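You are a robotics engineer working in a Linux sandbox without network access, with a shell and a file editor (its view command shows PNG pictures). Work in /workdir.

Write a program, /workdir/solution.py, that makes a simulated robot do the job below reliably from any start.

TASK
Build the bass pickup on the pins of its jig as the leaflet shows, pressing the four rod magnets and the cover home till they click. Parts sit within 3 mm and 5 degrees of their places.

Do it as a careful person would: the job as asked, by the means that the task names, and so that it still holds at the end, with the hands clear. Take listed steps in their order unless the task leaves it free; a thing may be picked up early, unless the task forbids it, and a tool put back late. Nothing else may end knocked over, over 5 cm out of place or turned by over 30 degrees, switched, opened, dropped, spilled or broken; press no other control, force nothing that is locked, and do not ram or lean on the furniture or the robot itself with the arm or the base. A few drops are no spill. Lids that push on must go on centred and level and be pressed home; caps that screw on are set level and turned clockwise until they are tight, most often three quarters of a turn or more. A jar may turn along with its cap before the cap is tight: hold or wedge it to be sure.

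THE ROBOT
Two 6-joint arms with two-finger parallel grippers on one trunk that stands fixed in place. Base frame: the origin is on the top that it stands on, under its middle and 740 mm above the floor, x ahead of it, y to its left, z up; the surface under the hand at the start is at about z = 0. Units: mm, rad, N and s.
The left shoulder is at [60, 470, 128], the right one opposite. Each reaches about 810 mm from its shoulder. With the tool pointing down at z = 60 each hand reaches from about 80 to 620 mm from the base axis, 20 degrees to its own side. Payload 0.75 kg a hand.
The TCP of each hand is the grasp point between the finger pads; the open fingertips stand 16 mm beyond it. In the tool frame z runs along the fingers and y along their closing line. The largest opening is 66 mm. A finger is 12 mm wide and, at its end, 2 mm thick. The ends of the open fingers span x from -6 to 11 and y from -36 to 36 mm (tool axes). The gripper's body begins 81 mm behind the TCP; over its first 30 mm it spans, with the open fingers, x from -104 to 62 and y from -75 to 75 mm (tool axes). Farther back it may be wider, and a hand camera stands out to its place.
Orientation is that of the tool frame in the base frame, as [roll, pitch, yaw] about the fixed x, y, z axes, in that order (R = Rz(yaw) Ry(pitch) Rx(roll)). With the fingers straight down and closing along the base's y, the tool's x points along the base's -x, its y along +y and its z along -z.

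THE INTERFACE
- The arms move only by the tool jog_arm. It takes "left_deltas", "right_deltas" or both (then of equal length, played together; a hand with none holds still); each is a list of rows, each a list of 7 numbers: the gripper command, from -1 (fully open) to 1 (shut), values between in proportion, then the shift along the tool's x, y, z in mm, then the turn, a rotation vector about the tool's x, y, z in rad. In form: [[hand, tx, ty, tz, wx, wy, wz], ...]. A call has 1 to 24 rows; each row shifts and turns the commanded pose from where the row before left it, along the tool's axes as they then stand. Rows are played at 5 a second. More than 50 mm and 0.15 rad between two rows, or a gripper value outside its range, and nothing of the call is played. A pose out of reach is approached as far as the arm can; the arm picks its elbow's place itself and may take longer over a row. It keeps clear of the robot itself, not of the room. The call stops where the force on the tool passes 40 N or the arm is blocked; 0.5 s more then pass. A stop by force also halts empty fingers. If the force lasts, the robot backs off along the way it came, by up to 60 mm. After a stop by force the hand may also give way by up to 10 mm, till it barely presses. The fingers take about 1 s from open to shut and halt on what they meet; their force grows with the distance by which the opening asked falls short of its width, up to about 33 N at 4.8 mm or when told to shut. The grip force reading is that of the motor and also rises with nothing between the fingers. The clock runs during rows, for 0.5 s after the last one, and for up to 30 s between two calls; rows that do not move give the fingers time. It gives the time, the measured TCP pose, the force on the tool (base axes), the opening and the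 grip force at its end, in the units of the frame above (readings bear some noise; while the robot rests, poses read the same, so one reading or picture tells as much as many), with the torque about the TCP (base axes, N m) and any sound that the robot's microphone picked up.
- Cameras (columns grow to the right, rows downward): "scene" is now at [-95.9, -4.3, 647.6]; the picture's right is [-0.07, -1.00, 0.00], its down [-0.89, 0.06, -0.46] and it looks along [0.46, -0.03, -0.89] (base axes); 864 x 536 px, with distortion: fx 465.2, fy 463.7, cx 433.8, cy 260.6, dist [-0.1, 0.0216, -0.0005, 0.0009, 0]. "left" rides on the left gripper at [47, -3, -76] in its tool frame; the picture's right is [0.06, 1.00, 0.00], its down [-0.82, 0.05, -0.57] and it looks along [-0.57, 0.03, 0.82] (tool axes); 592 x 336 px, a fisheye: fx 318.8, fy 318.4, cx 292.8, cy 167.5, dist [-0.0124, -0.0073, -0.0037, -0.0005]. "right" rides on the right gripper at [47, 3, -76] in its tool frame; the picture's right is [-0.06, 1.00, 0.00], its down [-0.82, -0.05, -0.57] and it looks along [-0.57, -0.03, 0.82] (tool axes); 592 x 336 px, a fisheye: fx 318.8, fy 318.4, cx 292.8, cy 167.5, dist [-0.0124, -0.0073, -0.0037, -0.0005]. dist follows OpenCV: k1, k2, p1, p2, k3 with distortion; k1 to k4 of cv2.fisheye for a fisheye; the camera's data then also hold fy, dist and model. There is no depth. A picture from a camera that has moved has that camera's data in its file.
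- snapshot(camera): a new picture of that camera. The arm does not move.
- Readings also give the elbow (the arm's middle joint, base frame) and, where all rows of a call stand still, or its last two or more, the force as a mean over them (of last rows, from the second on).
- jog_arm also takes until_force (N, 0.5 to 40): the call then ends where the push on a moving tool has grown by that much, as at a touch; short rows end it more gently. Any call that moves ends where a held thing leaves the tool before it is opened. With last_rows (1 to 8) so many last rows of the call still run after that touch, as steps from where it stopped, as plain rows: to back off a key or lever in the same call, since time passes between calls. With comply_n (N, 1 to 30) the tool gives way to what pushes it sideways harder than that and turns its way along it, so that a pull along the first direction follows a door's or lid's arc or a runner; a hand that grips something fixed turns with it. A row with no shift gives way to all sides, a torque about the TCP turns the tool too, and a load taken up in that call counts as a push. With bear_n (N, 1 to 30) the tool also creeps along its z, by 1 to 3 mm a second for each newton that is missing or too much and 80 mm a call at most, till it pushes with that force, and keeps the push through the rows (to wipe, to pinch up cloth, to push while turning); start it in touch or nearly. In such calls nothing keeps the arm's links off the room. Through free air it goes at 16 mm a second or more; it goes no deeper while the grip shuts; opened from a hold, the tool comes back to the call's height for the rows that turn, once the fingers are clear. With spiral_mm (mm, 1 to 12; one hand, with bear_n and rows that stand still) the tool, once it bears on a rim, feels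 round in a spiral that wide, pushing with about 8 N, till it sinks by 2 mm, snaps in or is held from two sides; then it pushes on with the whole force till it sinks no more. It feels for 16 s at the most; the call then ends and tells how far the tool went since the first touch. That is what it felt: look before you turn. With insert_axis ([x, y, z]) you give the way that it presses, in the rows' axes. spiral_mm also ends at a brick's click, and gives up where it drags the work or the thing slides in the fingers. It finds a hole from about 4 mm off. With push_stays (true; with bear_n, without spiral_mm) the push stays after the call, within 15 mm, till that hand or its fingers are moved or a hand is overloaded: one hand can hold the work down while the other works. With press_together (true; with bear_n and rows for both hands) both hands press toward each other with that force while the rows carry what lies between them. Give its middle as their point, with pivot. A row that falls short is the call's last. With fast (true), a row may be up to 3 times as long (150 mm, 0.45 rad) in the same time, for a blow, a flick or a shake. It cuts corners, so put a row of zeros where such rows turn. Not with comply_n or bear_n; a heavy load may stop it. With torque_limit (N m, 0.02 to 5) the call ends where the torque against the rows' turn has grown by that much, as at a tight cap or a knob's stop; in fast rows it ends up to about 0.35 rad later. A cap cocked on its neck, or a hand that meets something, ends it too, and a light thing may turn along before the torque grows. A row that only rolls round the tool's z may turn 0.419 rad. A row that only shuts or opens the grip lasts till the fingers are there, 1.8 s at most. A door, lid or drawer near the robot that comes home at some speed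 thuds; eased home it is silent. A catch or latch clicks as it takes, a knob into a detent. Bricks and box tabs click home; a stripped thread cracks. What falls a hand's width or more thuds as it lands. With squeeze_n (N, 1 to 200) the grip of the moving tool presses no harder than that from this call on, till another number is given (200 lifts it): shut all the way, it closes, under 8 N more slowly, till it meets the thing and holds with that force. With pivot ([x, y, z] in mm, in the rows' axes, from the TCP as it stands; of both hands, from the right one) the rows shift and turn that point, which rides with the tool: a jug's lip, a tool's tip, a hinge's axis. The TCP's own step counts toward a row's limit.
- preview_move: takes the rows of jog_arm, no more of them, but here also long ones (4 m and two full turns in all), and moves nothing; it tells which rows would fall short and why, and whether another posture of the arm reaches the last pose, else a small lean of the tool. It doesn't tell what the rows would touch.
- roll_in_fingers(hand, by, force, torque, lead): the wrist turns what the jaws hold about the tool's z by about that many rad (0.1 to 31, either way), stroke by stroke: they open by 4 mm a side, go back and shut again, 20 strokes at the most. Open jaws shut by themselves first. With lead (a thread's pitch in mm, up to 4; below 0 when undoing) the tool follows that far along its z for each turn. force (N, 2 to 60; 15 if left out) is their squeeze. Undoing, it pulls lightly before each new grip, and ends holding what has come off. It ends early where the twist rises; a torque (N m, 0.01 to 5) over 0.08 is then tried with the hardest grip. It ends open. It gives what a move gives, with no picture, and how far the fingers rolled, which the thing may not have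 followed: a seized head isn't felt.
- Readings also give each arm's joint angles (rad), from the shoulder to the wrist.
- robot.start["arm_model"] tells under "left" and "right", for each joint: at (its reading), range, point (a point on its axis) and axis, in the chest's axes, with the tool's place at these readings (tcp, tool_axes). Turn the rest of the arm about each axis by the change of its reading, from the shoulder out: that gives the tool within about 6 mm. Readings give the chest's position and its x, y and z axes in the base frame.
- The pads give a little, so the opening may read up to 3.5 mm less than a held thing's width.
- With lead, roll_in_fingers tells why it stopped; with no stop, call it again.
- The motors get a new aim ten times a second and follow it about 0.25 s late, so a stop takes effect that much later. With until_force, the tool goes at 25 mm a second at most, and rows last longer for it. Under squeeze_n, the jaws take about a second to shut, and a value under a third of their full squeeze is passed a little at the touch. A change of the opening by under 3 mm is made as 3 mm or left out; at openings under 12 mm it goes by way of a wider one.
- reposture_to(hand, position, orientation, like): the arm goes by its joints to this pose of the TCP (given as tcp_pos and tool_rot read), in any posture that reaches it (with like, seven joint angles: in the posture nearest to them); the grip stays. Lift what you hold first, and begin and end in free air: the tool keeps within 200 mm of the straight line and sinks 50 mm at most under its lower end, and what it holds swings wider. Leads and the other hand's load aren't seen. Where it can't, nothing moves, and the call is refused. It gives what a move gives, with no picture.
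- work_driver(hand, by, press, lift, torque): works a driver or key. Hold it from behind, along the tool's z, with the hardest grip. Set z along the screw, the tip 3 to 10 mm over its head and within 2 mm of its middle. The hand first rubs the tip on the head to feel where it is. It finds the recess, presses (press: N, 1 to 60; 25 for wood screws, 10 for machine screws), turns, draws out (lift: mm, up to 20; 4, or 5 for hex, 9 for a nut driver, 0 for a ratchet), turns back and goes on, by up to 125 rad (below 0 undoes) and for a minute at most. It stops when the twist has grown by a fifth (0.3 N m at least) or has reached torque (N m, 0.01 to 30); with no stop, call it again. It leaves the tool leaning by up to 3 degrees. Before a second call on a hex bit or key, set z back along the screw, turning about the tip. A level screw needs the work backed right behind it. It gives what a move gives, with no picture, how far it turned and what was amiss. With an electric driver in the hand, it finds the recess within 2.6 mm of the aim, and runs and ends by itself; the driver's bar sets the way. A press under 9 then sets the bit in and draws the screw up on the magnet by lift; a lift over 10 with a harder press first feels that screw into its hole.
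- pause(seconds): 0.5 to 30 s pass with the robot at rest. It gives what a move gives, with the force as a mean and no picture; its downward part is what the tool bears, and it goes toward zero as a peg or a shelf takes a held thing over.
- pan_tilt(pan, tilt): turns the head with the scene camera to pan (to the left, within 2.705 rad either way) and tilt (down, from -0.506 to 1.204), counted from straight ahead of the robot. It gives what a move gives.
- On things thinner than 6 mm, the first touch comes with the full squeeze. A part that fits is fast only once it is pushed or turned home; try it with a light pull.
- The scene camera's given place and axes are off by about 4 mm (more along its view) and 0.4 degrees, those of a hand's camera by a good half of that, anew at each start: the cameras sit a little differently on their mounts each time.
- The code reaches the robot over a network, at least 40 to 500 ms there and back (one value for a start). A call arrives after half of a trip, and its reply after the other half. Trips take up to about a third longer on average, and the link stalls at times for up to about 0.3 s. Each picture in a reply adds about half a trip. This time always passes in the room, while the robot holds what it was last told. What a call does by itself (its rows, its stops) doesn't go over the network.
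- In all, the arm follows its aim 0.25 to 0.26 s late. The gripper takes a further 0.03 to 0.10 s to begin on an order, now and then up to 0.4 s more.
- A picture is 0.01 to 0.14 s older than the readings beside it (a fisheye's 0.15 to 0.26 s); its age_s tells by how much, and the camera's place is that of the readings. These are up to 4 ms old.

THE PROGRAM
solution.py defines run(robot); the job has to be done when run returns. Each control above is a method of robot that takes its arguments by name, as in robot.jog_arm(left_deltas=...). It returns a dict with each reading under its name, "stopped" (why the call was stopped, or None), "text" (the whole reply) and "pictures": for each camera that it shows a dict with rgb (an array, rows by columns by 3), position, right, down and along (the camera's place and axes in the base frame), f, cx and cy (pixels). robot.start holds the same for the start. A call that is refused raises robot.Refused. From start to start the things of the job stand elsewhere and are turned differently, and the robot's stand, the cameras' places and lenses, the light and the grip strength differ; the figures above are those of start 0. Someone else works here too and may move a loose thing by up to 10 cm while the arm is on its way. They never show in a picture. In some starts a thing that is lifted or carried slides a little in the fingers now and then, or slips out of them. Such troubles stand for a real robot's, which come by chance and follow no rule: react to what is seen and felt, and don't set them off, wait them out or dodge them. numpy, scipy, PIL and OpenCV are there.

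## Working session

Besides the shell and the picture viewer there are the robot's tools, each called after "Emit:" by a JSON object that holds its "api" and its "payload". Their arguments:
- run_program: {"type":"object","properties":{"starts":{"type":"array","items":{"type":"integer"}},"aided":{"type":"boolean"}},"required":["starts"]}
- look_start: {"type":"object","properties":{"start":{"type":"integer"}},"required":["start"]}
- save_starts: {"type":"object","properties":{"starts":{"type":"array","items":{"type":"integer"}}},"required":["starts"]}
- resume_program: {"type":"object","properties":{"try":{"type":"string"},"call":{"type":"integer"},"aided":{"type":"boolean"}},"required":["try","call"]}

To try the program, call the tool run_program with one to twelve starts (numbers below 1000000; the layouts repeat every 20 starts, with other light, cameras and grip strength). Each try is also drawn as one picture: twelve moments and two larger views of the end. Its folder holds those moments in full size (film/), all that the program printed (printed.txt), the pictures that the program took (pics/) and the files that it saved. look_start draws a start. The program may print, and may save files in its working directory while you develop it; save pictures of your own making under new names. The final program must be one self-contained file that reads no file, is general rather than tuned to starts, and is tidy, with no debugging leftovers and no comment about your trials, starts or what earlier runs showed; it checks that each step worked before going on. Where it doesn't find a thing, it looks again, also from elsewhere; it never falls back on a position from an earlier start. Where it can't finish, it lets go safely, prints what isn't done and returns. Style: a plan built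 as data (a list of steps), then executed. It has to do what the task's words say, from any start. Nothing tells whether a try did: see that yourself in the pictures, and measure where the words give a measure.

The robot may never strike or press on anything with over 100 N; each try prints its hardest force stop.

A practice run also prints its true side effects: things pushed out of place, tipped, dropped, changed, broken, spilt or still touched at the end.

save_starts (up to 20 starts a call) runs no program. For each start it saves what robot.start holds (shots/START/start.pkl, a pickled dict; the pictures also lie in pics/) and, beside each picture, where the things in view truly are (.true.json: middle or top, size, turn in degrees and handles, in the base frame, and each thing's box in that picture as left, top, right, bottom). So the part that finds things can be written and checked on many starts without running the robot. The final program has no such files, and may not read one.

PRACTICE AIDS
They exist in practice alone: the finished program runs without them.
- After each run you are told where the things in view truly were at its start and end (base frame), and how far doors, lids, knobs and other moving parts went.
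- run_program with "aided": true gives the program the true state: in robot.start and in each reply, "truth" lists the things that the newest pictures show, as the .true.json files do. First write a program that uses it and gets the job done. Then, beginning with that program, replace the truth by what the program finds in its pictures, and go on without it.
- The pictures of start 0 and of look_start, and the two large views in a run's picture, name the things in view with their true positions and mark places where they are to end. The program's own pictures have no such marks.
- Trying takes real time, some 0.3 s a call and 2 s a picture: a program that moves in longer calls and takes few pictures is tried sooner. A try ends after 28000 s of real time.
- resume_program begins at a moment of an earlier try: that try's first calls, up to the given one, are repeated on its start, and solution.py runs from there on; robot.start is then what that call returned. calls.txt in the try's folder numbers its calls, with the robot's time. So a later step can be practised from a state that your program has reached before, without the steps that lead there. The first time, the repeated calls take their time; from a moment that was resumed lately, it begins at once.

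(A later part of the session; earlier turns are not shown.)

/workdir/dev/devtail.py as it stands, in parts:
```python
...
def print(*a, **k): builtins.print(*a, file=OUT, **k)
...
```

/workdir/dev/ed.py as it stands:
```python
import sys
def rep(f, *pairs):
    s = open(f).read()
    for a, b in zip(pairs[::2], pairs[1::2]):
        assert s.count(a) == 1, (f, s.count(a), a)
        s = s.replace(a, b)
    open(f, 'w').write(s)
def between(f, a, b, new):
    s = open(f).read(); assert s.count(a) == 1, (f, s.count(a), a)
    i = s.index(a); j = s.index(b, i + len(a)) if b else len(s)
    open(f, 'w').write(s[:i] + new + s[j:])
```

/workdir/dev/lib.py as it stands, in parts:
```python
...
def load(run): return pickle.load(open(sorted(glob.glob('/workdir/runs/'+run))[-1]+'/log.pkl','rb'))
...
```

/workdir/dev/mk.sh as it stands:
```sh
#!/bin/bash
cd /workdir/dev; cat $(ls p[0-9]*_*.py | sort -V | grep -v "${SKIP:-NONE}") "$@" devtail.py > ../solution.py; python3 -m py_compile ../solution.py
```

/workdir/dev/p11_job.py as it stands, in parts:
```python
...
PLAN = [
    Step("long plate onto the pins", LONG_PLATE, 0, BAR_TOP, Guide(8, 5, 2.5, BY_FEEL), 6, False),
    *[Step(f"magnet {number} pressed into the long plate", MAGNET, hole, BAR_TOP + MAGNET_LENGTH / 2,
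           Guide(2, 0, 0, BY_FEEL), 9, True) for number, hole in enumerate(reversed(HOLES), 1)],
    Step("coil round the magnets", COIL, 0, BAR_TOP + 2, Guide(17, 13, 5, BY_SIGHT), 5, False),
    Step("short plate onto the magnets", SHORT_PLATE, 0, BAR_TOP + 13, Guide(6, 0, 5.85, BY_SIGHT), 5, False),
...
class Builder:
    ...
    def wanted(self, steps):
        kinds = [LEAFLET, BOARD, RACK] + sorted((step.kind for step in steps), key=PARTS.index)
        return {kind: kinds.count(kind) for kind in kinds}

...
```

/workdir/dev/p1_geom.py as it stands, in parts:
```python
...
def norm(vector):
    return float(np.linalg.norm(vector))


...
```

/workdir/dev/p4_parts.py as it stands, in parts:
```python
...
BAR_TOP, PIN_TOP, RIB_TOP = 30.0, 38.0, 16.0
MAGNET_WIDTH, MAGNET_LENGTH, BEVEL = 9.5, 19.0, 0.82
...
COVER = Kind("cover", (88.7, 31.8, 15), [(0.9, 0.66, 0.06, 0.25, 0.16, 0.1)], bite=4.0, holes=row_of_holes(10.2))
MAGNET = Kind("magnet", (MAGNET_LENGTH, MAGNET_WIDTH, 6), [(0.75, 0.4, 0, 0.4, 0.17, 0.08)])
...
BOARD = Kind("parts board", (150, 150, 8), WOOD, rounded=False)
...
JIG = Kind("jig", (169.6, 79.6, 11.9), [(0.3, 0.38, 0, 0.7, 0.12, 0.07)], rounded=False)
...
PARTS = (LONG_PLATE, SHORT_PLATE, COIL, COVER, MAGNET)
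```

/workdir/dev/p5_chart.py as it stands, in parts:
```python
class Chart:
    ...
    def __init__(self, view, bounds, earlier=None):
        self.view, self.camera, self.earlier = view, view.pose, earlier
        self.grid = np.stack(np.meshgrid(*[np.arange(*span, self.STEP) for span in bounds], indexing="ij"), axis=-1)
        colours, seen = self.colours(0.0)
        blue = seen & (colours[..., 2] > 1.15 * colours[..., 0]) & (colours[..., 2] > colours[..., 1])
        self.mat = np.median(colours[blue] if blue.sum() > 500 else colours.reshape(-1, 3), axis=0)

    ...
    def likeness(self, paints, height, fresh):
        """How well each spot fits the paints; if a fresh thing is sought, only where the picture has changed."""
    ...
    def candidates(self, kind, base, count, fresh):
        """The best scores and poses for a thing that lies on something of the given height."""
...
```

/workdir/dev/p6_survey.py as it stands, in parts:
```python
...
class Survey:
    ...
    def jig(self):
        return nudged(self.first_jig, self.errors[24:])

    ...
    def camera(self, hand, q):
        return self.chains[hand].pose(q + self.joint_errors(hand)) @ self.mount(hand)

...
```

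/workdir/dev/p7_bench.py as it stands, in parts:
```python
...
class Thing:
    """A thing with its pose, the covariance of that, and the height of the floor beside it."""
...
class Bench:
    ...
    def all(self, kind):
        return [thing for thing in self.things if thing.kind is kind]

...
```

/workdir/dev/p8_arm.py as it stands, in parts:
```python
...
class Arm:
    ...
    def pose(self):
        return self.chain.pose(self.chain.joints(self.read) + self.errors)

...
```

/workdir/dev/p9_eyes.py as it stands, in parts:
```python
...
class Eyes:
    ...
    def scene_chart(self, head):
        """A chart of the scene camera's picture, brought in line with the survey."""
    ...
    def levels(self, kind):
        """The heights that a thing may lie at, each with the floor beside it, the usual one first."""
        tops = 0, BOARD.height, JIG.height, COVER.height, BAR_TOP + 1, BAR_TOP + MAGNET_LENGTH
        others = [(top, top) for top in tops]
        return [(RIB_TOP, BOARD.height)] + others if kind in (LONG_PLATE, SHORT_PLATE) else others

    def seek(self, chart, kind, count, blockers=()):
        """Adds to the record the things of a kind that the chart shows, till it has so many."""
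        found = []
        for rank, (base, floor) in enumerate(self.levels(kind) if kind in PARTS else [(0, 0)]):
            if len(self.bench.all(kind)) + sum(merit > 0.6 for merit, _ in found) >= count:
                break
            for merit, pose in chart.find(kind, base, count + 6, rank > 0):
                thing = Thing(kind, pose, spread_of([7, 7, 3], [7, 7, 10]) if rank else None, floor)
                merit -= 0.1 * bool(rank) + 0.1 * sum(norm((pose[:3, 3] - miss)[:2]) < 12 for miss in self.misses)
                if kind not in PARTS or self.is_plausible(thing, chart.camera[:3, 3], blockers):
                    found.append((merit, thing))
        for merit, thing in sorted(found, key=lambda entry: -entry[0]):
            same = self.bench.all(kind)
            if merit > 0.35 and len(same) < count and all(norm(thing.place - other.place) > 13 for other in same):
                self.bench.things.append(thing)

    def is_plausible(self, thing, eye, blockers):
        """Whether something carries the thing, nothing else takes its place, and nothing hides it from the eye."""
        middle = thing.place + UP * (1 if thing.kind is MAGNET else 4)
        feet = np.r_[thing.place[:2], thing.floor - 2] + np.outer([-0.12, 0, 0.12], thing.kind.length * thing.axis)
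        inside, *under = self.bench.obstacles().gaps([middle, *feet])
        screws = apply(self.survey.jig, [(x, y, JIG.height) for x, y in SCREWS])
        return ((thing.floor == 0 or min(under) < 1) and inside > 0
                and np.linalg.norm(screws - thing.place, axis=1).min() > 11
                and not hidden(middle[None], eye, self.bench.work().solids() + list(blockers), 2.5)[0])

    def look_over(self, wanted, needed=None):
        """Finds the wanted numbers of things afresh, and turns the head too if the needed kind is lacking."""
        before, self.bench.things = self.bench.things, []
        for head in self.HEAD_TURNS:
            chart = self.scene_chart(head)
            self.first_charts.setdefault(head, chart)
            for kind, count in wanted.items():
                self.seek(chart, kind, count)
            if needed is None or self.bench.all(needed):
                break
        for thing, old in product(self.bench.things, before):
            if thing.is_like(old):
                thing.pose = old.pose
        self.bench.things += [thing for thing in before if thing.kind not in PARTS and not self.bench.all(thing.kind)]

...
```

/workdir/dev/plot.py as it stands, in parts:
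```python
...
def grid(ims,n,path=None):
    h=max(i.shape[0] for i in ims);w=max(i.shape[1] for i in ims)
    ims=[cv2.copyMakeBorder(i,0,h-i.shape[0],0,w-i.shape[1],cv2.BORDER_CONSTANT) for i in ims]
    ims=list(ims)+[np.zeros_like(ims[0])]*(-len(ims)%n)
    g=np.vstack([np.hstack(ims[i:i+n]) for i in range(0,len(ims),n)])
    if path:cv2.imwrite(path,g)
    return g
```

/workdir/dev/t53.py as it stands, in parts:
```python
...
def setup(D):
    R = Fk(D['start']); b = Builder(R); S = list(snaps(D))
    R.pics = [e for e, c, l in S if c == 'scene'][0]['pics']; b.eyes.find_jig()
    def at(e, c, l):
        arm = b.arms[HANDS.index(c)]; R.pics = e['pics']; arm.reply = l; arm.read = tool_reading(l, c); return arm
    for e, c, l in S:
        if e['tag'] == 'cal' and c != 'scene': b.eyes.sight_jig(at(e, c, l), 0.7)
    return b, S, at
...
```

```bash
cd /workdir/dev; cat devtail.py; cat t74.py; cat t75.py; cat t53.py; cat e44.py
```

```text
import pickle, time as _time, os
np.set_printoptions(precision=1, suppress=True, linewidth=200)
LOG = []
import builtins, traceback
OUT = open('out.txt', 'w', buffering=1)
REC = [None]
def print(*a, **k): builtins.print(*a, file=OUT, **k)
TAG = ['']; DEAF = [False]; MISS = [False]
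DROP = [None, None, None]; JIGAT = [None]
START = int(os.getcwd().split('start')[-1].strip('/') or 0) if 'start' in os.getcwd() else 0
RND = np.random.default_rng(START); DROPPED = []
def arm_drop(arm, load, grasp):
    DROP[0] = None; JIGAT[0] = arm.survey.jig[:3, 3]; which = START // 1000
    kinds = {1: PARTS, 2: (LONG_PLATE,), 3: (MAGNET,), 4: (COIL, SHORT_PLATE, COVER)}.get(which, ())
    if load.kind in kinds and DROPPED.count(load.kind) < (2 if load.kind is MAGNET or which == 2 else 1) and RND.random() < (0.5 if which == 1 else 0.8):
        DROPPED.append(load.kind); DROP[0] = arm.hand, REC[0].time + RND.uniform(1, 22), grasp.span(load.kind); DROP[2] = load.kind
class Recorder:
    def __init__(s, robot): s._r = robot; s.start = robot.start; s.Refused = robot.Refused; s.n = 0; s.time = 0; s.truth = None; s.keys = set(robot.start) | {'stopped', 'taken', 'stops so far', 'hardest press of base, trunk or arm so far', 'left_mean force', 'right_mean force'} | {h + " joints allow a turn about the tool's z of" for h in HANDS}
    def __getattr__(s, name):
        def call(**kw):
            drop = False
            if name == 'jog_arm' and DROP[0] and DROP[0][0] + '_deltas' in kw and 'bear_n' not in kw:
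                hand, t, span = DROP[0]; rows = kw[hand + '_deltas']; k = int((t - s.time) * 5)
                if k < len(rows) + 2:
                    rows = rows[:max(k, 1)]; g = 1 - 2 * (span + 6) / 66
                    kw = {hand + '_deltas': rows[:15] + [[g] + [0] * 6] * 4 + [[1] + [0] * 6] * 5} if len(rows) <= 15 else kw
                    drop = len(rows) <= 15
            r = getattr(s._r, name)(**kw); s.n += 1; s.time = r.get('time', s.time)
            if drop:
                DROP[0] = None; r = dict(r, stopped='forced drop'); DROP[1] = s.n
            if DROP[1] and name == 'snapshot' and kw['camera'] == 'scene' and r.get('truth'):
                DROP[1] = None; print('LANDED #%d' % s.n, *['%s %s t%s y%s' % (t['name'][:5], t['centre'], t.get('tilt'), t.get('yaw')) for t in r['truth'] if t['name'].split()[-1] in DROP[2].name and t['centre'][2] != 40 and norm((t['centre'] - JIGAT[0])[:2]) < 130 and not (DROP[2].name[:4] in ('long', 'shor') and t['name'][:4] != DROP[2].name[:4])], 'jig', JIGAT[0].round())
            if DEAF[0] and 'snap' in str(r.get('heard')):
                DEAF[0] = False; r = dict(r, heard='(deaf)')
                if 'spiral_mm' in kw: r['stopped'] = r['stopped']
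            if r.get('truth'): s.truth = r['truth']
            LOG.append(dict(n=s.n, name=name, tag=TAG[0], kw=kw, r={k: v for k, v in r.items() if k != 'pictures'}, pics=r.get('pictures')))
            heard = {k[-(12 if 'touch' in k else 45):]: v for k, v in r.items() if k not in s.keys and not k.startswith('stopped in')} if name != 'preview_move' else None
            if heard or r.get('stopped') and 'until_force' not in kw: print('    #%d' % s.n, str(r.get('stopped') or '').split('hand): ')[-1][:40 if 'sank' not in str(r.get('stopped')) else 7], heard)
            return r
        return call
_locate = View.locate
_count = [0]
MATCH = [0]
def locate(s, shape, prior, spread, blockers=(), *a, **k):
    fit = _locate(s, shape, prior, spread, blockers, *a, **k); MATCH[0] = fit.match
    if s.fisheye:
        if not hasattr(s, 'im'):
            s.n = REC[0].n; s.k = 0; s.file = 'o%04d_%s.jpg' % (s.n, TAG[0].replace(' ', '_'))
            s.im = cv2.resize(s.rgb[:, 96:496, ::-1].astype(np.uint8), None, fx=2, fy=2, interpolation=cv2.INTER_CUBIC)
        c = [(0, 255, 0), (255, 0, 255), (0, 255, 255), (255, 255, 0)][s.k % 4]
        for p in s.contour(shape, fit.pose, blockers)[1]:
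            cv2.circle(s.im, tuple(int(x) for x in ((p - [96, 0] + 0.5) * 2 - 0.5) * 16), 12, c, -1, cv2.LINE_AA, 4)
        cv2.putText(s.im, '%d m%.2f s%.0f' % (s.n, fit.match, fit.support), (4, 18 + 20 * s.k), 0, 0.6, c, 2, cv2.LINE_AA); s.k += 1
        os.makedirs('o', exist_ok=True); cv2.imwrite('o/' + s.file, s.im, [1, 92])
    return fit
View.locate = locate
def dg(step): return step * [1, 1, 1, 1 / DEG, 1 / DEG, 1 / DEG]
def trace(cls, name, after, before=None, tag=None):
    f = getattr(cls, name)
    def g(*a, **k):
        if tag: TAG[0] = tag
        n0 = REC[0].n; b = before(*a, **k) if before else None
        r = f(*a, **k)
        t = after(r, b, REC[0].n - n0, *a, **k) if after else None
        if t: print(t)
        return r
    setattr(cls, name, g)
CAL = []
trace(Eyes, 'sight_jig', lambda r, b, n, *a: CAL.append('%.2f' % MATCH[0]))
trace(Builder, 'calibrate', lambda r, b, n, s, arm: 'cal %s %s %s' % (arm.hand, ' '.join(CAL), s.survey.errors[12 * HANDS.index(arm.hand):][:12] * np.r_[np.ones(6) / DEG, 1, 1, 1, np.ones(3) / DEG]), lambda *a: CAL.clear(), 'cal')
trace(Builder, 'choose', lambda r, b, n, s, things, step: 'NO MOVE for %s' % [t.place.round() for t in things] if not r[0] else '#%d %s %s %s h%.0f l%.0f r%.1f a%.0f g%d e%d cost %.1f at %s' % (REC[0].n, 'STAGE' if isinstance(r[0].goal, Thing) else 'SEAT', step.kind.name, r[0].grasp.arm.hand, r[0].grasp.heading / DEG % 360, r[0].grasp.lean / DEG, *r[0].grasp[3:], r[0].cost, r[0].thing.place.round()), None, 'plan')
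trace(Builder, 'fetch', lambda r, b, n, *a: None, None, 'pick')
trace(Builder, 'seat', None, None, 'seat')
trace(Builder, 'check', None, None, 'check')
trace(Builder, 'press', None, lambda s, part, f, *a: print('  PRESS', part.kind.name, f), 'press')
trace(Builder, 'lay_down', None, None, 'lay')
trace(Eyes, 'sight', lambda r, b, n, s, arm, t, *a: '  s #%d %s m%.2f %s' % (REC[0].n, t.kind.name[:6], MATCH[0], dg(offset(t.pose, b))[[0, 1, 2, 5]]) if t.kind is not JIG or not r else None, lambda s, arm, t, *a: t.pose)
LM = [0]
trace(Eyes, 'sight_load', lambda r, b, n, s, arm, v: LM.__setitem__(0, 'm%.2f slid %s' % (MATCH[0], dg(offset(arm.load.pose, b))[[0, 1, 2, 4]])) or (None if norm(offset(arm.load.pose, b)[:3]) < 1.5 else '  l #%d %s' % (REC[0].n, LM[0])), lambda s, arm, v: arm.load.pose)
def rel(arm, tool): 
    h = upright_hold(arm.load.kind, arm.load.pose) if arm.load else np.eye(4)
    return dg(offset(inverse(tool @ h) @ arm.pose @ h, np.eye(4)))
trace(Builder, 'aim', lambda r, b, n, s, arm, work, goal: '  a #%d %s %s jig m%.2f %s' % (REC[0].n, rel(arm, r), LM[0], MATCH[0], offset(work.pose, s.survey.jig)[:3]))
trace(Arm, 'touch', lambda r, b, n, arm, goal, **k: '  t %s %d %s F%s' % (r, n, rel(arm, goal), arm.force))
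trace(Arm, 'steer', lambda r, b, n, arm, goal, *a: '  t %s %d %s' % (r, n, rel(arm, goal)))
trace(Eyes, 'sight_seated', lambda r, b, n, *a: '  c %s' % (r is not None and dg(offset(r, a[3]))))
trace(Arm, 'push', lambda r, b, n, arm, f: '  p %d F%s' % (f, arm.force))
trace(Arm, 'take', lambda r, b, n, arm, load, span: '  g %.1f %s' % (arm.opening, load.place), arm_drop)
trace(Arm, 'let_go', None, lambda arm: DROP.__setitem__(0, None))
_aim = Builder.aim; _plug = Builder.plug
def aim(s, arm, work, goal):
    tool = _aim(s, arm, work, goal)
    if MISS[0]:
        MISS[0] = False; a = RND.uniform(0, 7); tool = shifted(tool, 5.5 * np.array([np.cos(a), np.sin(a), 0]))
    return tool
PLUGGED = []
def plug(s, *a):
    if START // 1000 == 5 and len(s.bench.built) not in PLUGGED:
        PLUGGED.append(len(s.bench.built)); MISS[0] = True; print('FORCED')
    return _plug(s, *a)
Builder.aim = aim; Builder.plug = plug
_seat = Builder.seat
def seat(s, step, arm, goal):
    which = START // 1000; kinds = {7: (MAGNET,), 8: (LONG_PLATE, COIL, SHORT_PLATE, COVER)}.get(which, ())
    if step.kind in kinds and DROPPED.count(step.name) < 1:
        DROPPED.append(step.name)
        s.offer = Offer(arm, goal, s.bench.snaps, s.bench.pops)
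        tool = s.bench.work().pose @ goal @ inverse(upright_hold(step.kind, arm.load.pose))
        a, r = RND.uniform(0, 7), RND.uniform(3, 30); h = step.guide.entry + RND.uniform(15, 40)
        if RND.random() < 0.25: r, h = RND.uniform(4, 9), step.guide.entry + RND.uniform(3, 12)
        arm.travel(nudged(tool, np.r_[r * np.cos(a), r * np.sin(a), h, 0, 0, RND.normal() * 0.01 * r]))
        arm.load = None; arm.grip(arm.opening + 8, 4); arm.grip(66, 6); DROP[1] = REC[0].n; DROP[2] = step.kind; JIGAT[0] = s.survey.jig[:3, 3]
        raise Trouble('FORCED DROP r%.0f h%.0f' % (r, h))
    return _seat(s, step, arm, goal)
Builder.seat = seat
trace(Builder, 'draw_out', None, lambda s, t: print('DRAW #%d' % REC[0].n, t.place.round(), s.planner.way_out(t).round()), 'draw')
_carry_out = Builder.carry_out
def carry_out(s, steps):
    if START // 1000 in (3, 5, 6, 7) and len(steps) == 3 or START // 1000 == 2 and len(steps) == 7: raise Trouble('END OF TEST')
    return _carry_out(s, steps)
Builder.carry_out = carry_out
_give_up = Builder.give_up
def give_up(s):
    if 'Trouble:' not in traceback.format_exc(): print(traceback.format_exc())
    _give_up(s)
Builder.give_up = give_up
_run = run
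def run(robot):
    robot = REC[0] = Recorder(robot)
    try: _run(robot)
    except Exception as e: print(traceback.format_exc()); builtins.print('EXC', repr(e))
    finally: pickle.dump(dict(start=robot.start, log=LOG), open('log.pkl', 'wb'))
from t53 import *
CASES = [('034_start129', 647, 6), ('039_start3008', 385, 2), ('039_start2007', 313, 3), ('040_start5014', 403, 3), ('040_start5019', 157, 1), ('039_start4002', 354, 6), ('041_start6004', 215, 3), ('040_start5014', 481, 3)]
for run, n, k in CASES:
    D = load(run); b, S, at = setup(D); e = next(e for e in D['log'] if e['n'] == n); b.eyes.robot.pics = e['pics']
    steps = PLAN[k:]; b.bench.built = [Thing(s.kind, s.seat) for s in PLAN[:k]]
    if run == '039_start3008': b.bench.built[1] = Thing(MAGNET, PLAN[2].seat)
    t0 = time.time(); b.eyes.HEAD_TURNS = b.eyes.HEAD_TURNS[:1]; b.eyes.look_over(b.wanted(steps)); kind = steps[0].kind
    print(run, n, '%.1fs' % (time.time() - t0), [(t.place.round().tolist(), t.floor) for t in b.bench.all(kind)], '| true', [t['centre'] for t in e['r']['truth'] if kind.name[:5] in t['name'] and t['centre'][2] != 40])
from t53 import *
from plot import grid
CASES = [('039_start3008', 385, 2), ('039_start2007', 313, 3), ('040_start5014', 403, 3), ('040_start5019', 157, 1), ('041_start6004', 215, 3), ('040_start5014', 481, 3), ('040_start5014', 1100, 3)]
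ims = []
for run, n, k in CASES:
    D = load(run); b, S, at = setup(D); b.eyes.HEAD_TURNS = b.eyes.HEAD_TURNS[:1]
    b.eyes.robot.pics = [e for e, c, l in S if c == 'scene'][2]['pics']; b.eyes.look_over(b.wanted(PLAN))
    e = next(e for e, c, l in S if e['n'] >= n and c == 'scene'); b.eyes.robot.pics = e['pics']
    steps = PLAN[k:]; b.bench.built = [Thing(s.kind, s.seat) for s in PLAN[:k]]
    if run == '039_start3008': b.bench.built[1] = Thing(MAGNET, PLAN[2].seat)
    w = b.wanted(steps); del w[MAGNET]; b.eyes.look_over(w); ch = b.eyes.scene_chart(b.eyes.head)
    print(run, n, 'jig', b.survey.jig[:2, 3].round(), 'true', [t['centre'] for t in e['r']['truth'] if 'rod' in t['name'] and t['centre'][2] not in (5, 40)])
    for base in (12, 31):
        print('  ', base, *['%.2f%s%s' % (m, p[:2, 3].astype(int), '' if b.eyes.is_plausible(Thing(MAGNET, p, floor=base), ch.camera[:3, 3], ()) else 'x') for m, p in ch.find(MAGNET, base, 10, True) if norm((p - b.survey.jig)[:2, 3]) < 130])
    i, j = (b.survey.jig[:2, 3] / 2 + [0, 300]).astype(int); cut = lambda a: cv2.resize(a[i + 30:i - 30:-1, j + 50:j - 50:-1], None, fx=3, fy=3, interpolation=cv2.INTER_NEAREST)
    ims += [cut(ch.colours(37)[0][..., ::-1].clip(0, 255).astype(np.uint8))] + [cut(np.dstack([np.uint8(255 * ch.likeness(MAGNET.paints, 37, f))] * 3)) for f in (False, True)]
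    ims += [cut(np.dstack([np.uint8(255 * ch.likeness(np.array([[0, 0, 0, 99, 99, 99]]), 37, True))] * 3))]
grid(ims, 4, '/workdir/v/a.png')
from lib import *
class Fk:
    Refused = Exception
    def __init__(s, start): s.start = start
    def snapshot(s, camera): return {'pictures': s.pics}
    def pan_tilt(s, **k): pass
    def pause(s, **k): pass
def setup(D):
    R = Fk(D['start']); b = Builder(R); S = list(snaps(D))
    R.pics = [e for e, c, l in S if c == 'scene'][0]['pics']; b.eyes.find_jig()
    def at(e, c, l):
        arm = b.arms[HANDS.index(c)]; R.pics = e['pics']; arm.reply = l; arm.read = tool_reading(l, c); return arm
    for e, c, l in S:
        if e['tag'] == 'cal' and c != 'scene': b.eyes.sight_jig(at(e, c, l), 0.7)
    return b, S, at
if __name__ == '__main__':
  screens = SHORT_PLATE.screens
  for d in sorted(sum([glob.glob('/workdir/runs/%s*' % a) for a in sys.argv[1:]], [])):
    D = load(d.split('/')[-1]); b, S, at = setup(D)
    T = open(d + '/out.txt').read(); i = T.index('SEAT short'); T = T[i:T.index('SEAT cover') if 'SEAT cover' in T else None]
    hold = np.array(re.findall(r'-?\d+\.\d*', re.search(r'  g .*', T).group())[1:], float); lean = float(re.search(r' l(-?\d+)', T).group(1))
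    ns = [int(x) for x in re.findall(r'  a #(\d+)', T)][:6]
    b.bench.built = [Thing(s.kind, s.seat) for s in PLAN[:6]]
    res = []
    for scr in (SHORT_PLATE.shape.solids, screens):
        SHORT_PLATE.screens = scr; work = b.bench.work(); out = []
        for e, c, l in S:
            if e['n'] in ns:
                arm = at(e, c, l)
                if not out: arm.load = Thing(SHORT_PLATE, frame(hold, tool_axes(0, lean * DEG).T), spread_of(1.5, [.5, 2, .5])); b.eyes.sight_load(arm, arm.look())
                b.aim(arm, work, PLAN[6].seat)
                est = (arm.pose @ arm.load.pose)[:3, 3] - apply(work.pose, [0, 0, 43])
                tr = {t['name']: np.array(t['centre']) for t in e['r']['truth']}; tr = tr['short bobbin plate'] - np.round(b.survey.jig[:3, 3], -1) * [1, 1, 0] - [0, 0, 44]
                out.append(tr - est)
        res.append(np.array(out))
    print(d[-12:], len(ns), 'old', res[0][1:].mean(0), 'new', res[1][1:].mean(0), 'change y', (res[1] - res[0])[:, 1], flush=True)
from ed import *
rep('p5_chart.py', '''    def __init__(self, view, bounds):
        self.view, self.camera = view, view.pose
''', '''    def __init__(self, view, bounds, earlier=None):
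        self.view, self.camera, self.earlier = view, view.pose, earlier
''', '''    def likeness(self, paints, height):
        colours, seen = self.colours(height)
''', '''    def likeness(self, paints, height, fresh):
        """How well each spot fits the paints; if a fresh thing is sought, only where the picture has changed."""
        colours, seen = self.colours(height)
        if fresh and self.earlier:
            change = np.log(colours / self.mat) - np.log(self.earlier.colours(height)[0] / self.earlier.mat)
            seen = seen * np.clip(np.linalg.norm(change, axis=2) / 0.2 - 0.7, 0, 1)
''', '''    def candidates(self, kind, base, count):''', '''    def candidates(self, kind, base, count, fresh):''',
"self.likeness(kind.paints, base + kind.height)", "self.likeness(kind.paints, base + kind.height, fresh)",
"def find(self, kind, base=0.0, count=4):", "def find(self, kind, base=0.0, count=4, fresh=False):",
"self.candidates(kind, base, count):", "self.candidates(kind, base, count, fresh):")
rep('p9_eyes.py', '''        return Chart(view, [(0, self.bench.far_edge), (-600, 600)])

    def find_jig''', '''        return Chart(view, [(0, self.bench.far_edge), (-600, 600)], self.first_charts.get(head))

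    def find_jig''', '''        self.misses = []
''', '''        self.first_charts = {}
        self.misses = []
''', '''            chart = self.scene_chart(head)
            for kind, count in wanted.items():
''', '''            chart = self.scene_chart(head)
            self.first_charts.setdefault(head, chart)
            for kind, count in wanted.items():
''', "chart.find(kind, base, count + 4):", "chart.find(kind, base, count + 6, rank > 0):")
```

```bash
cd /workdir/dev; cat > e45.py <<'EOF'
from ed import *
rep('p5_chart.py', '''    def __init__(self, view, bounds, earlier=None):
        self.view, self.camera, self.earlier = view, view.pose, earlier
''', '''    def __init__(self, view, bounds):
        self.view, self.camera = view, view.pose
''', '''    def likeness(self, paints, height, fresh):
        """How well each spot fits the paints; if a fresh thing is sought, only where the picture has changed."""
        colours, seen = self.colours(height)
        if fresh and self.earlier:
            change = np.log(colours / self.mat) - np.log(self.earlier.colours(height)[0] / self.earlier.mat)
''', '''    def likeness(self, paints, height, earlier):
        """How well each spot fits the paints; given an earlier chart, only the spots that have changed since."""
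        colours, seen = self.colours(height)
        if earlier:
            change = np.log(colours / self.mat) - np.log(earlier.colours(height)[0] / earlier.mat)
''', "def candidates(self, kind, base, count, fresh):", "def candidates(self, kind, base, count, earlier):",
"self.likeness(kind.paints, base + kind.height, fresh)", "self.likeness(kind.paints, base + kind.height, earlier)",
"def find(self, kind, base=0.0, count=4, fresh=False):", "def find(self, kind, base=0.0, count=4, earlier=None):",
"self.candidates(kind, base, count, fresh):", "self.candidates(kind, base, count, earlier):")
rep('p9_eyes.py', ", self.first_charts.get(head))", ")", '''        self.first_charts = {}
''', '''        self.tidy_chart, self.strays = None, np.inf
''', '''            self.first_charts.setdefault(head, chart)
            for kind, count in wanted.items():
                self.seek(chart, kind, count)
''', '''            if head == self.HEAD_TURNS[0]:
                self.take_stock(chart, wanted)
            else:
                for kind, count in wanted.items():
                    self.seek(chart, kind, count)
''', '''    def look_over(self, wanted, needed=None):''', '''    def take_stock(self, chart, wanted):
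        """Seeks the wanted things; parts that have strayed show against the last chart with fewer of them astray."""
        for kind, count in wanted.items():
            self.seek(chart, kind, count, earlier=self.tidy_chart)
        strays = sum(count - sum(thing.floor == self.levels(kind)[0][1] for thing in self.bench.all(kind))
                     for kind, count in wanted.items() if kind in PARTS)
        if strays <= self.strays:
            self.tidy_chart, self.strays = chart, strays

    def look_over(self, wanted, needed=None):''',
"def seek(self, chart, kind, count, blockers=()):", "def seek(self, chart, kind, count, blockers=(), earlier=None):",
"chart.find(kind, base, count + 6, rank > 0):", "chart.find(kind, base, count + 6, earlier if rank else None):")
EOF
PYTHONPATH=. python3 e45.py; cat lib.py; cat > t75.py <<'EOF'
from t53 import *
from plot import grid
CASES = [('039_start3008', 385, 2), ('039_start2007', 313, 3), ('040_start5014', 403, 3), ('040_start5019', 157, 1), ('041_start6004', 215, 3), ('040_start5014', 481, 3), ('040_start5014', 1100, 3)]
ims = []
def rods(e): return [t['centre'] for t in e['r']['truth'] if 'rod' in t['name'] and t['centre'][2] not in (5, 40)]
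for run, n, k in CASES:
    D = load(run); b, S, at = setup(D); b.eyes.HEAD_TURNS = b.eyes.HEAD_TURNS[:1]
    sc = [e for e, c, l in S if c == 'scene']; p0 = sc[0]['pics']['scene']['along']
    sc = [e for e in sc if norm(np.array(e['pics']['scene']['along']) - p0) < 0.02]
    e = next(e for e in sc if e['n'] >= n)
    ref = [x for x in sc if x['n'] < e['n'] and not rods(x) and sum('rod' in t['name'] for t in x['r']['truth']) == 4][-1]
    b.eyes.robot.pics = ref['pics']; old = b.eyes.scene_chart(b.eyes.head)
    b.eyes.robot.pics = e['pics']
    steps = PLAN[k:]; b.bench.built = [Thing(s.kind, s.seat) for s in PLAN[:k]]
    if run == '039_start3008': b.bench.built[1] = Thing(MAGNET, PLAN[2].seat)
    w = b.wanted(steps); del w[MAGNET]; b.eyes.look_over(w); ch = b.eyes.scene_chart(b.eyes.head)
    print(run, n, 'ref', ref['n'], 'jig', b.survey.jig[:2, 3].round(), 'true', rods(e))
    for base in (12, 31):
        print('  ', base, *['%.2f%s%s' % (m, p[:2, 3].astype(int), '' if b.eyes.is_plausible(Thing(MAGNET, p, floor=base), ch.camera[:3, 3], ()) else 'x') for m, p in ch.find(MAGNET, base, 10, old) if norm((p - b.survey.jig)[:2, 3]) < 130])
    i, j = (b.survey.jig[:2, 3] / 2 + [0, 300]).astype(int); cut = lambda a: cv2.resize(a[i + 30:i - 30:-1, j + 50:j - 50:-1], None, fx=3, fy=3, interpolation=cv2.INTER_NEAREST)
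    ims += [cut(ch.colours(37)[0][..., ::-1].clip(0, 255).astype(np.uint8))] + [cut(np.dstack([np.uint8(255 * ch.likeness(MAGNET.paints, 37, f))] * 3)) for f in (None, old)]
    ims += [cut(np.dstack([np.uint8(255 * ch.likeness(np.array([[0, 0, 0, 99, 99, 99]]), 37, old))] * 3))]
grid(ims, 4, '/workdir/v/a.png')
EOF
./mk.sh; python3 t75.py
```

```text
import sys,glob,pickle,time,re,os
for f in sorted(glob.glob('/workdir/dev/p[0-9]*_*.py'),key=lambda f:int(re.findall(r'p(\d+)_',f)[0])): exec(compile(open(f).read(),f,'exec'))
np.set_printoptions(precision=2, suppress=True, linewidth=200)
def dg(step): return step * [1, 1, 1, 1 / DEG, 1 / DEG, 1 / DEG]
def load(run): return pickle.load(open(sorted(glob.glob('/workdir/runs/'+run))[-1]+'/log.pkl','rb'))
def snaps(D):
    last=D['start']
    for e in D['log']:
        if e['name']=='snapshot': yield e,e['kw']['camera'],last
        elif 'left_tcp_pos' in e['r']: last=e['r']
039_start3008 385 ref 92 jig [322. -21.] true [[319.0, 17.0, 37.0]]
   12 0.64[336  16]x 0.49[342 -12]x 0.14[330 -36]x 0.12[330 -76]x 0.12[330 -54]x
   31 0.62[324  16] 0.44[328 -14]x 0.12[318 -74] 0.11[318 -34]
039_start2007 313 ref 175 jig [269.  29.] true [[276.0, 12.0, 37.0]]
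   12 0.78[288  10]x 0.26[288  38]x 0.20[280 -26]x 0.18[284  60]x 0.17[278  84]x
   31 0.74[276  10] 0.22[270 -24]x 0.19[278  36]x 0.17[272  58]x 0.17[266  82]x
040_start5014 403 ref 291 jig [314. -20.] true [[328.0, -20.0, 42.0]]
   12 0.48[344 -20]x 0.19[320 -24]x 0.10[334  12]x
   31 0.47[332 -20]x 0.18[306 -24]
040_start5019 157 ref 89 jig [316. -73.] true [[329.0, -26.0, 42.0]]
   12 0.57[346 -30]x
   31 0.53[332 -30]
041_start6004 215 ref 182 jig [315.  30.] true [[416.0, 89.0, 20.0]]
   12 0.72[412  90]
   31 0.68[396  88]x
040_start5014 481 ref 291 jig [314. -20.] true [[328.0, -20.0, 42.0]]
   12 0.52[334 -50]x 0.48[342 -24]x 0.25[334  14]x 0.16[320 -24]x
   31 0.51[320 -48] 0.48[330 -24]x 0.27[322  14]x 0.17[308 -24]
040_start5014 1100 ref 291 jig [314. -20.] true [[324.0, -41.0, 37.0], [347.0, 3.0, 17.0]]
   12 0.77[332 -42]x 0.45[340   6]x 0.14[320  36]x 0.12[330 -72]x
   31 0.79[320 -40] 0.40[326   6]x 0.13[308  34] 0.13[316 -70]x
```

View /workdir/v/a.png

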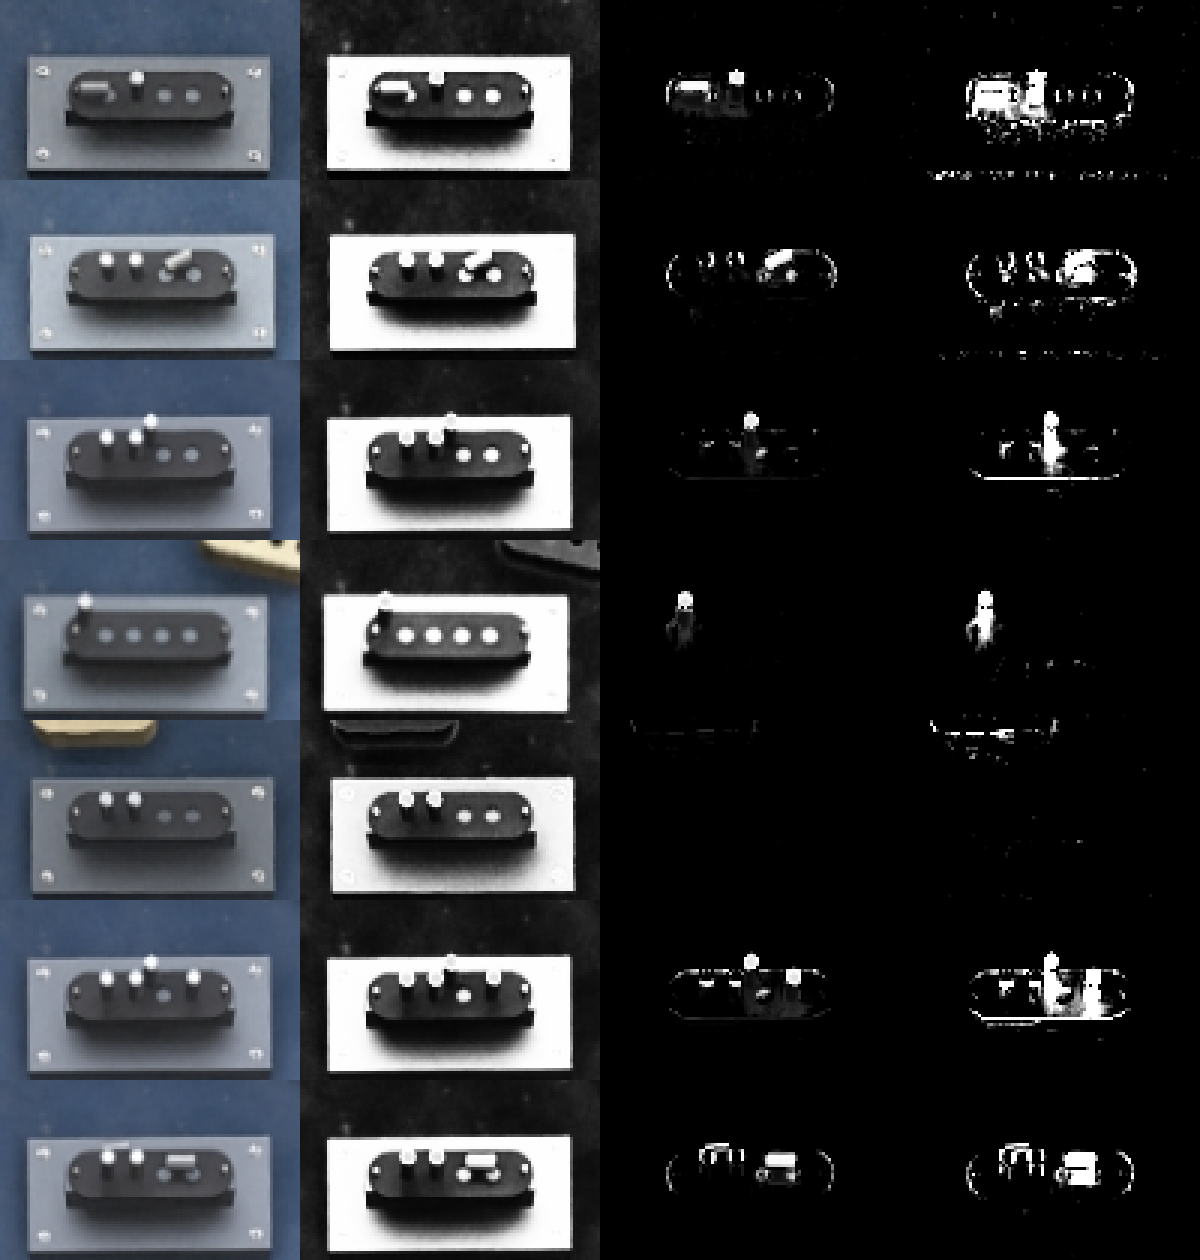

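```bash
cd /workdir/dev; cat > e46.py <<'EOF'
from ed import *
rep('p9_eyes.py', '''        tops = 0, BOARD.height, JIG.height, COVER.height, BAR_TOP + 1, BAR_TOP + MAGNET_LENGTH
        others = [(top, top) for top in tops]
''', '''        tops = 0, BOARD.height, JIG.height, COVER.height, BAR_TOP + 1, BAR_TOP + MAGNET_LENGTH
        others = [(top, top) for top in (tops[:-1] if kind is MAGNET else tops)]
''', '''                merit -= 0.1 * bool(rank) + 0.1 * sum(norm((pose[:3, 3] - miss)[:2]) < 12 for miss in self.misses)
''', '''                merit -= 0.1 * sum(norm((pose[:3, 3] - miss)[:2]) < 12 for miss in self.misses)
                merit -= 0 if rank == 0 else 0.03 if earlier else 0.1
''', "min(under) < 1)", "min(under) < 3.5)")
EOF
PYTHONPATH=. python3 e46.py; ./mk.sh; cat tr.sh ins.py
```

```text
#!/bin/bash
# troubles and odd events of a batch
for d in /workdir/runs/$1_start*; do s=$(grep '^    #' $d/out.txt | grep -o "snap" | wc -l); p=$(grep '^    #' $d/out.txt | grep -o "pop" | wc -l); echo "== ${d##*start} snaps $s pops $p done $(grep -c '^done' $d/out.txt)"; grep -v '^ \|^cal\|^done\|^#[0-9]* S' $d/out.txt | sed 's/ pressed into the long plate//g; s/ onto the magnets//; s/ round the magnets//' | cut -c1-150 | uniq -c | sed 's/^ *1 //; s/^ *//'; grep "pop\|leant\|thud\|blocked\|c False\|left the\|passed\|hardest\|out of reach" $d/out.txt | grep '^ ' | sed 's/  */ /g' | cut -c1-130 | head -${2:-8}; done
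import sys, glob, re
# ins.py run kind : the lines of each seating from the last aim before the touch on
for d in sorted(glob.glob('/workdir/runs/%s*' % sys.argv[1])):
    try: L = open(d + '/out.txt').read().split('\n')
    except: continue
    on = False; out = []
    for l in L:
        if re.match(r'#\d+ (SEAT|STAGE)', l):
            if out: print(d[-3:], ' | '.join(out))
            out = []; on = 'SEAT ' + sys.argv[2] in l; g = False; lean = re.findall(r' (\w)\w+ h\d+ (l-?\d+)', l)[0]
            continue
        if not on: continue
        if l.startswith('  g '): g = True; out.append(''.join(lean)); continue
        if not g: continue
        l = re.sub(r'\s+', ' ', l).replace('[ ', '[').strip()
        if l.startswith('t '): out.append(l.split(' F[')[0].replace('True', 'T').replace('False', 'F'))
        elif 'changed by' in l: pass
        elif l.startswith('#'): out.append(re.sub(r"[{}']|first touch|heard|:", '', l).replace('  ', ' '))
        elif l.startswith('p '): out.append(l[:4])
        elif l.startswith('c ') and 'False' in l: out.append(l)
        elif l and l[:2] not in ('a ', 's ', 'l ', 'c ') and not l.startswith('done'): out.append(l[-40:])
    if out: print(d[-3:], ' | '.join(out)[:int(sys.argv[3]) if len(sys.argv) > 3 else 400])
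```

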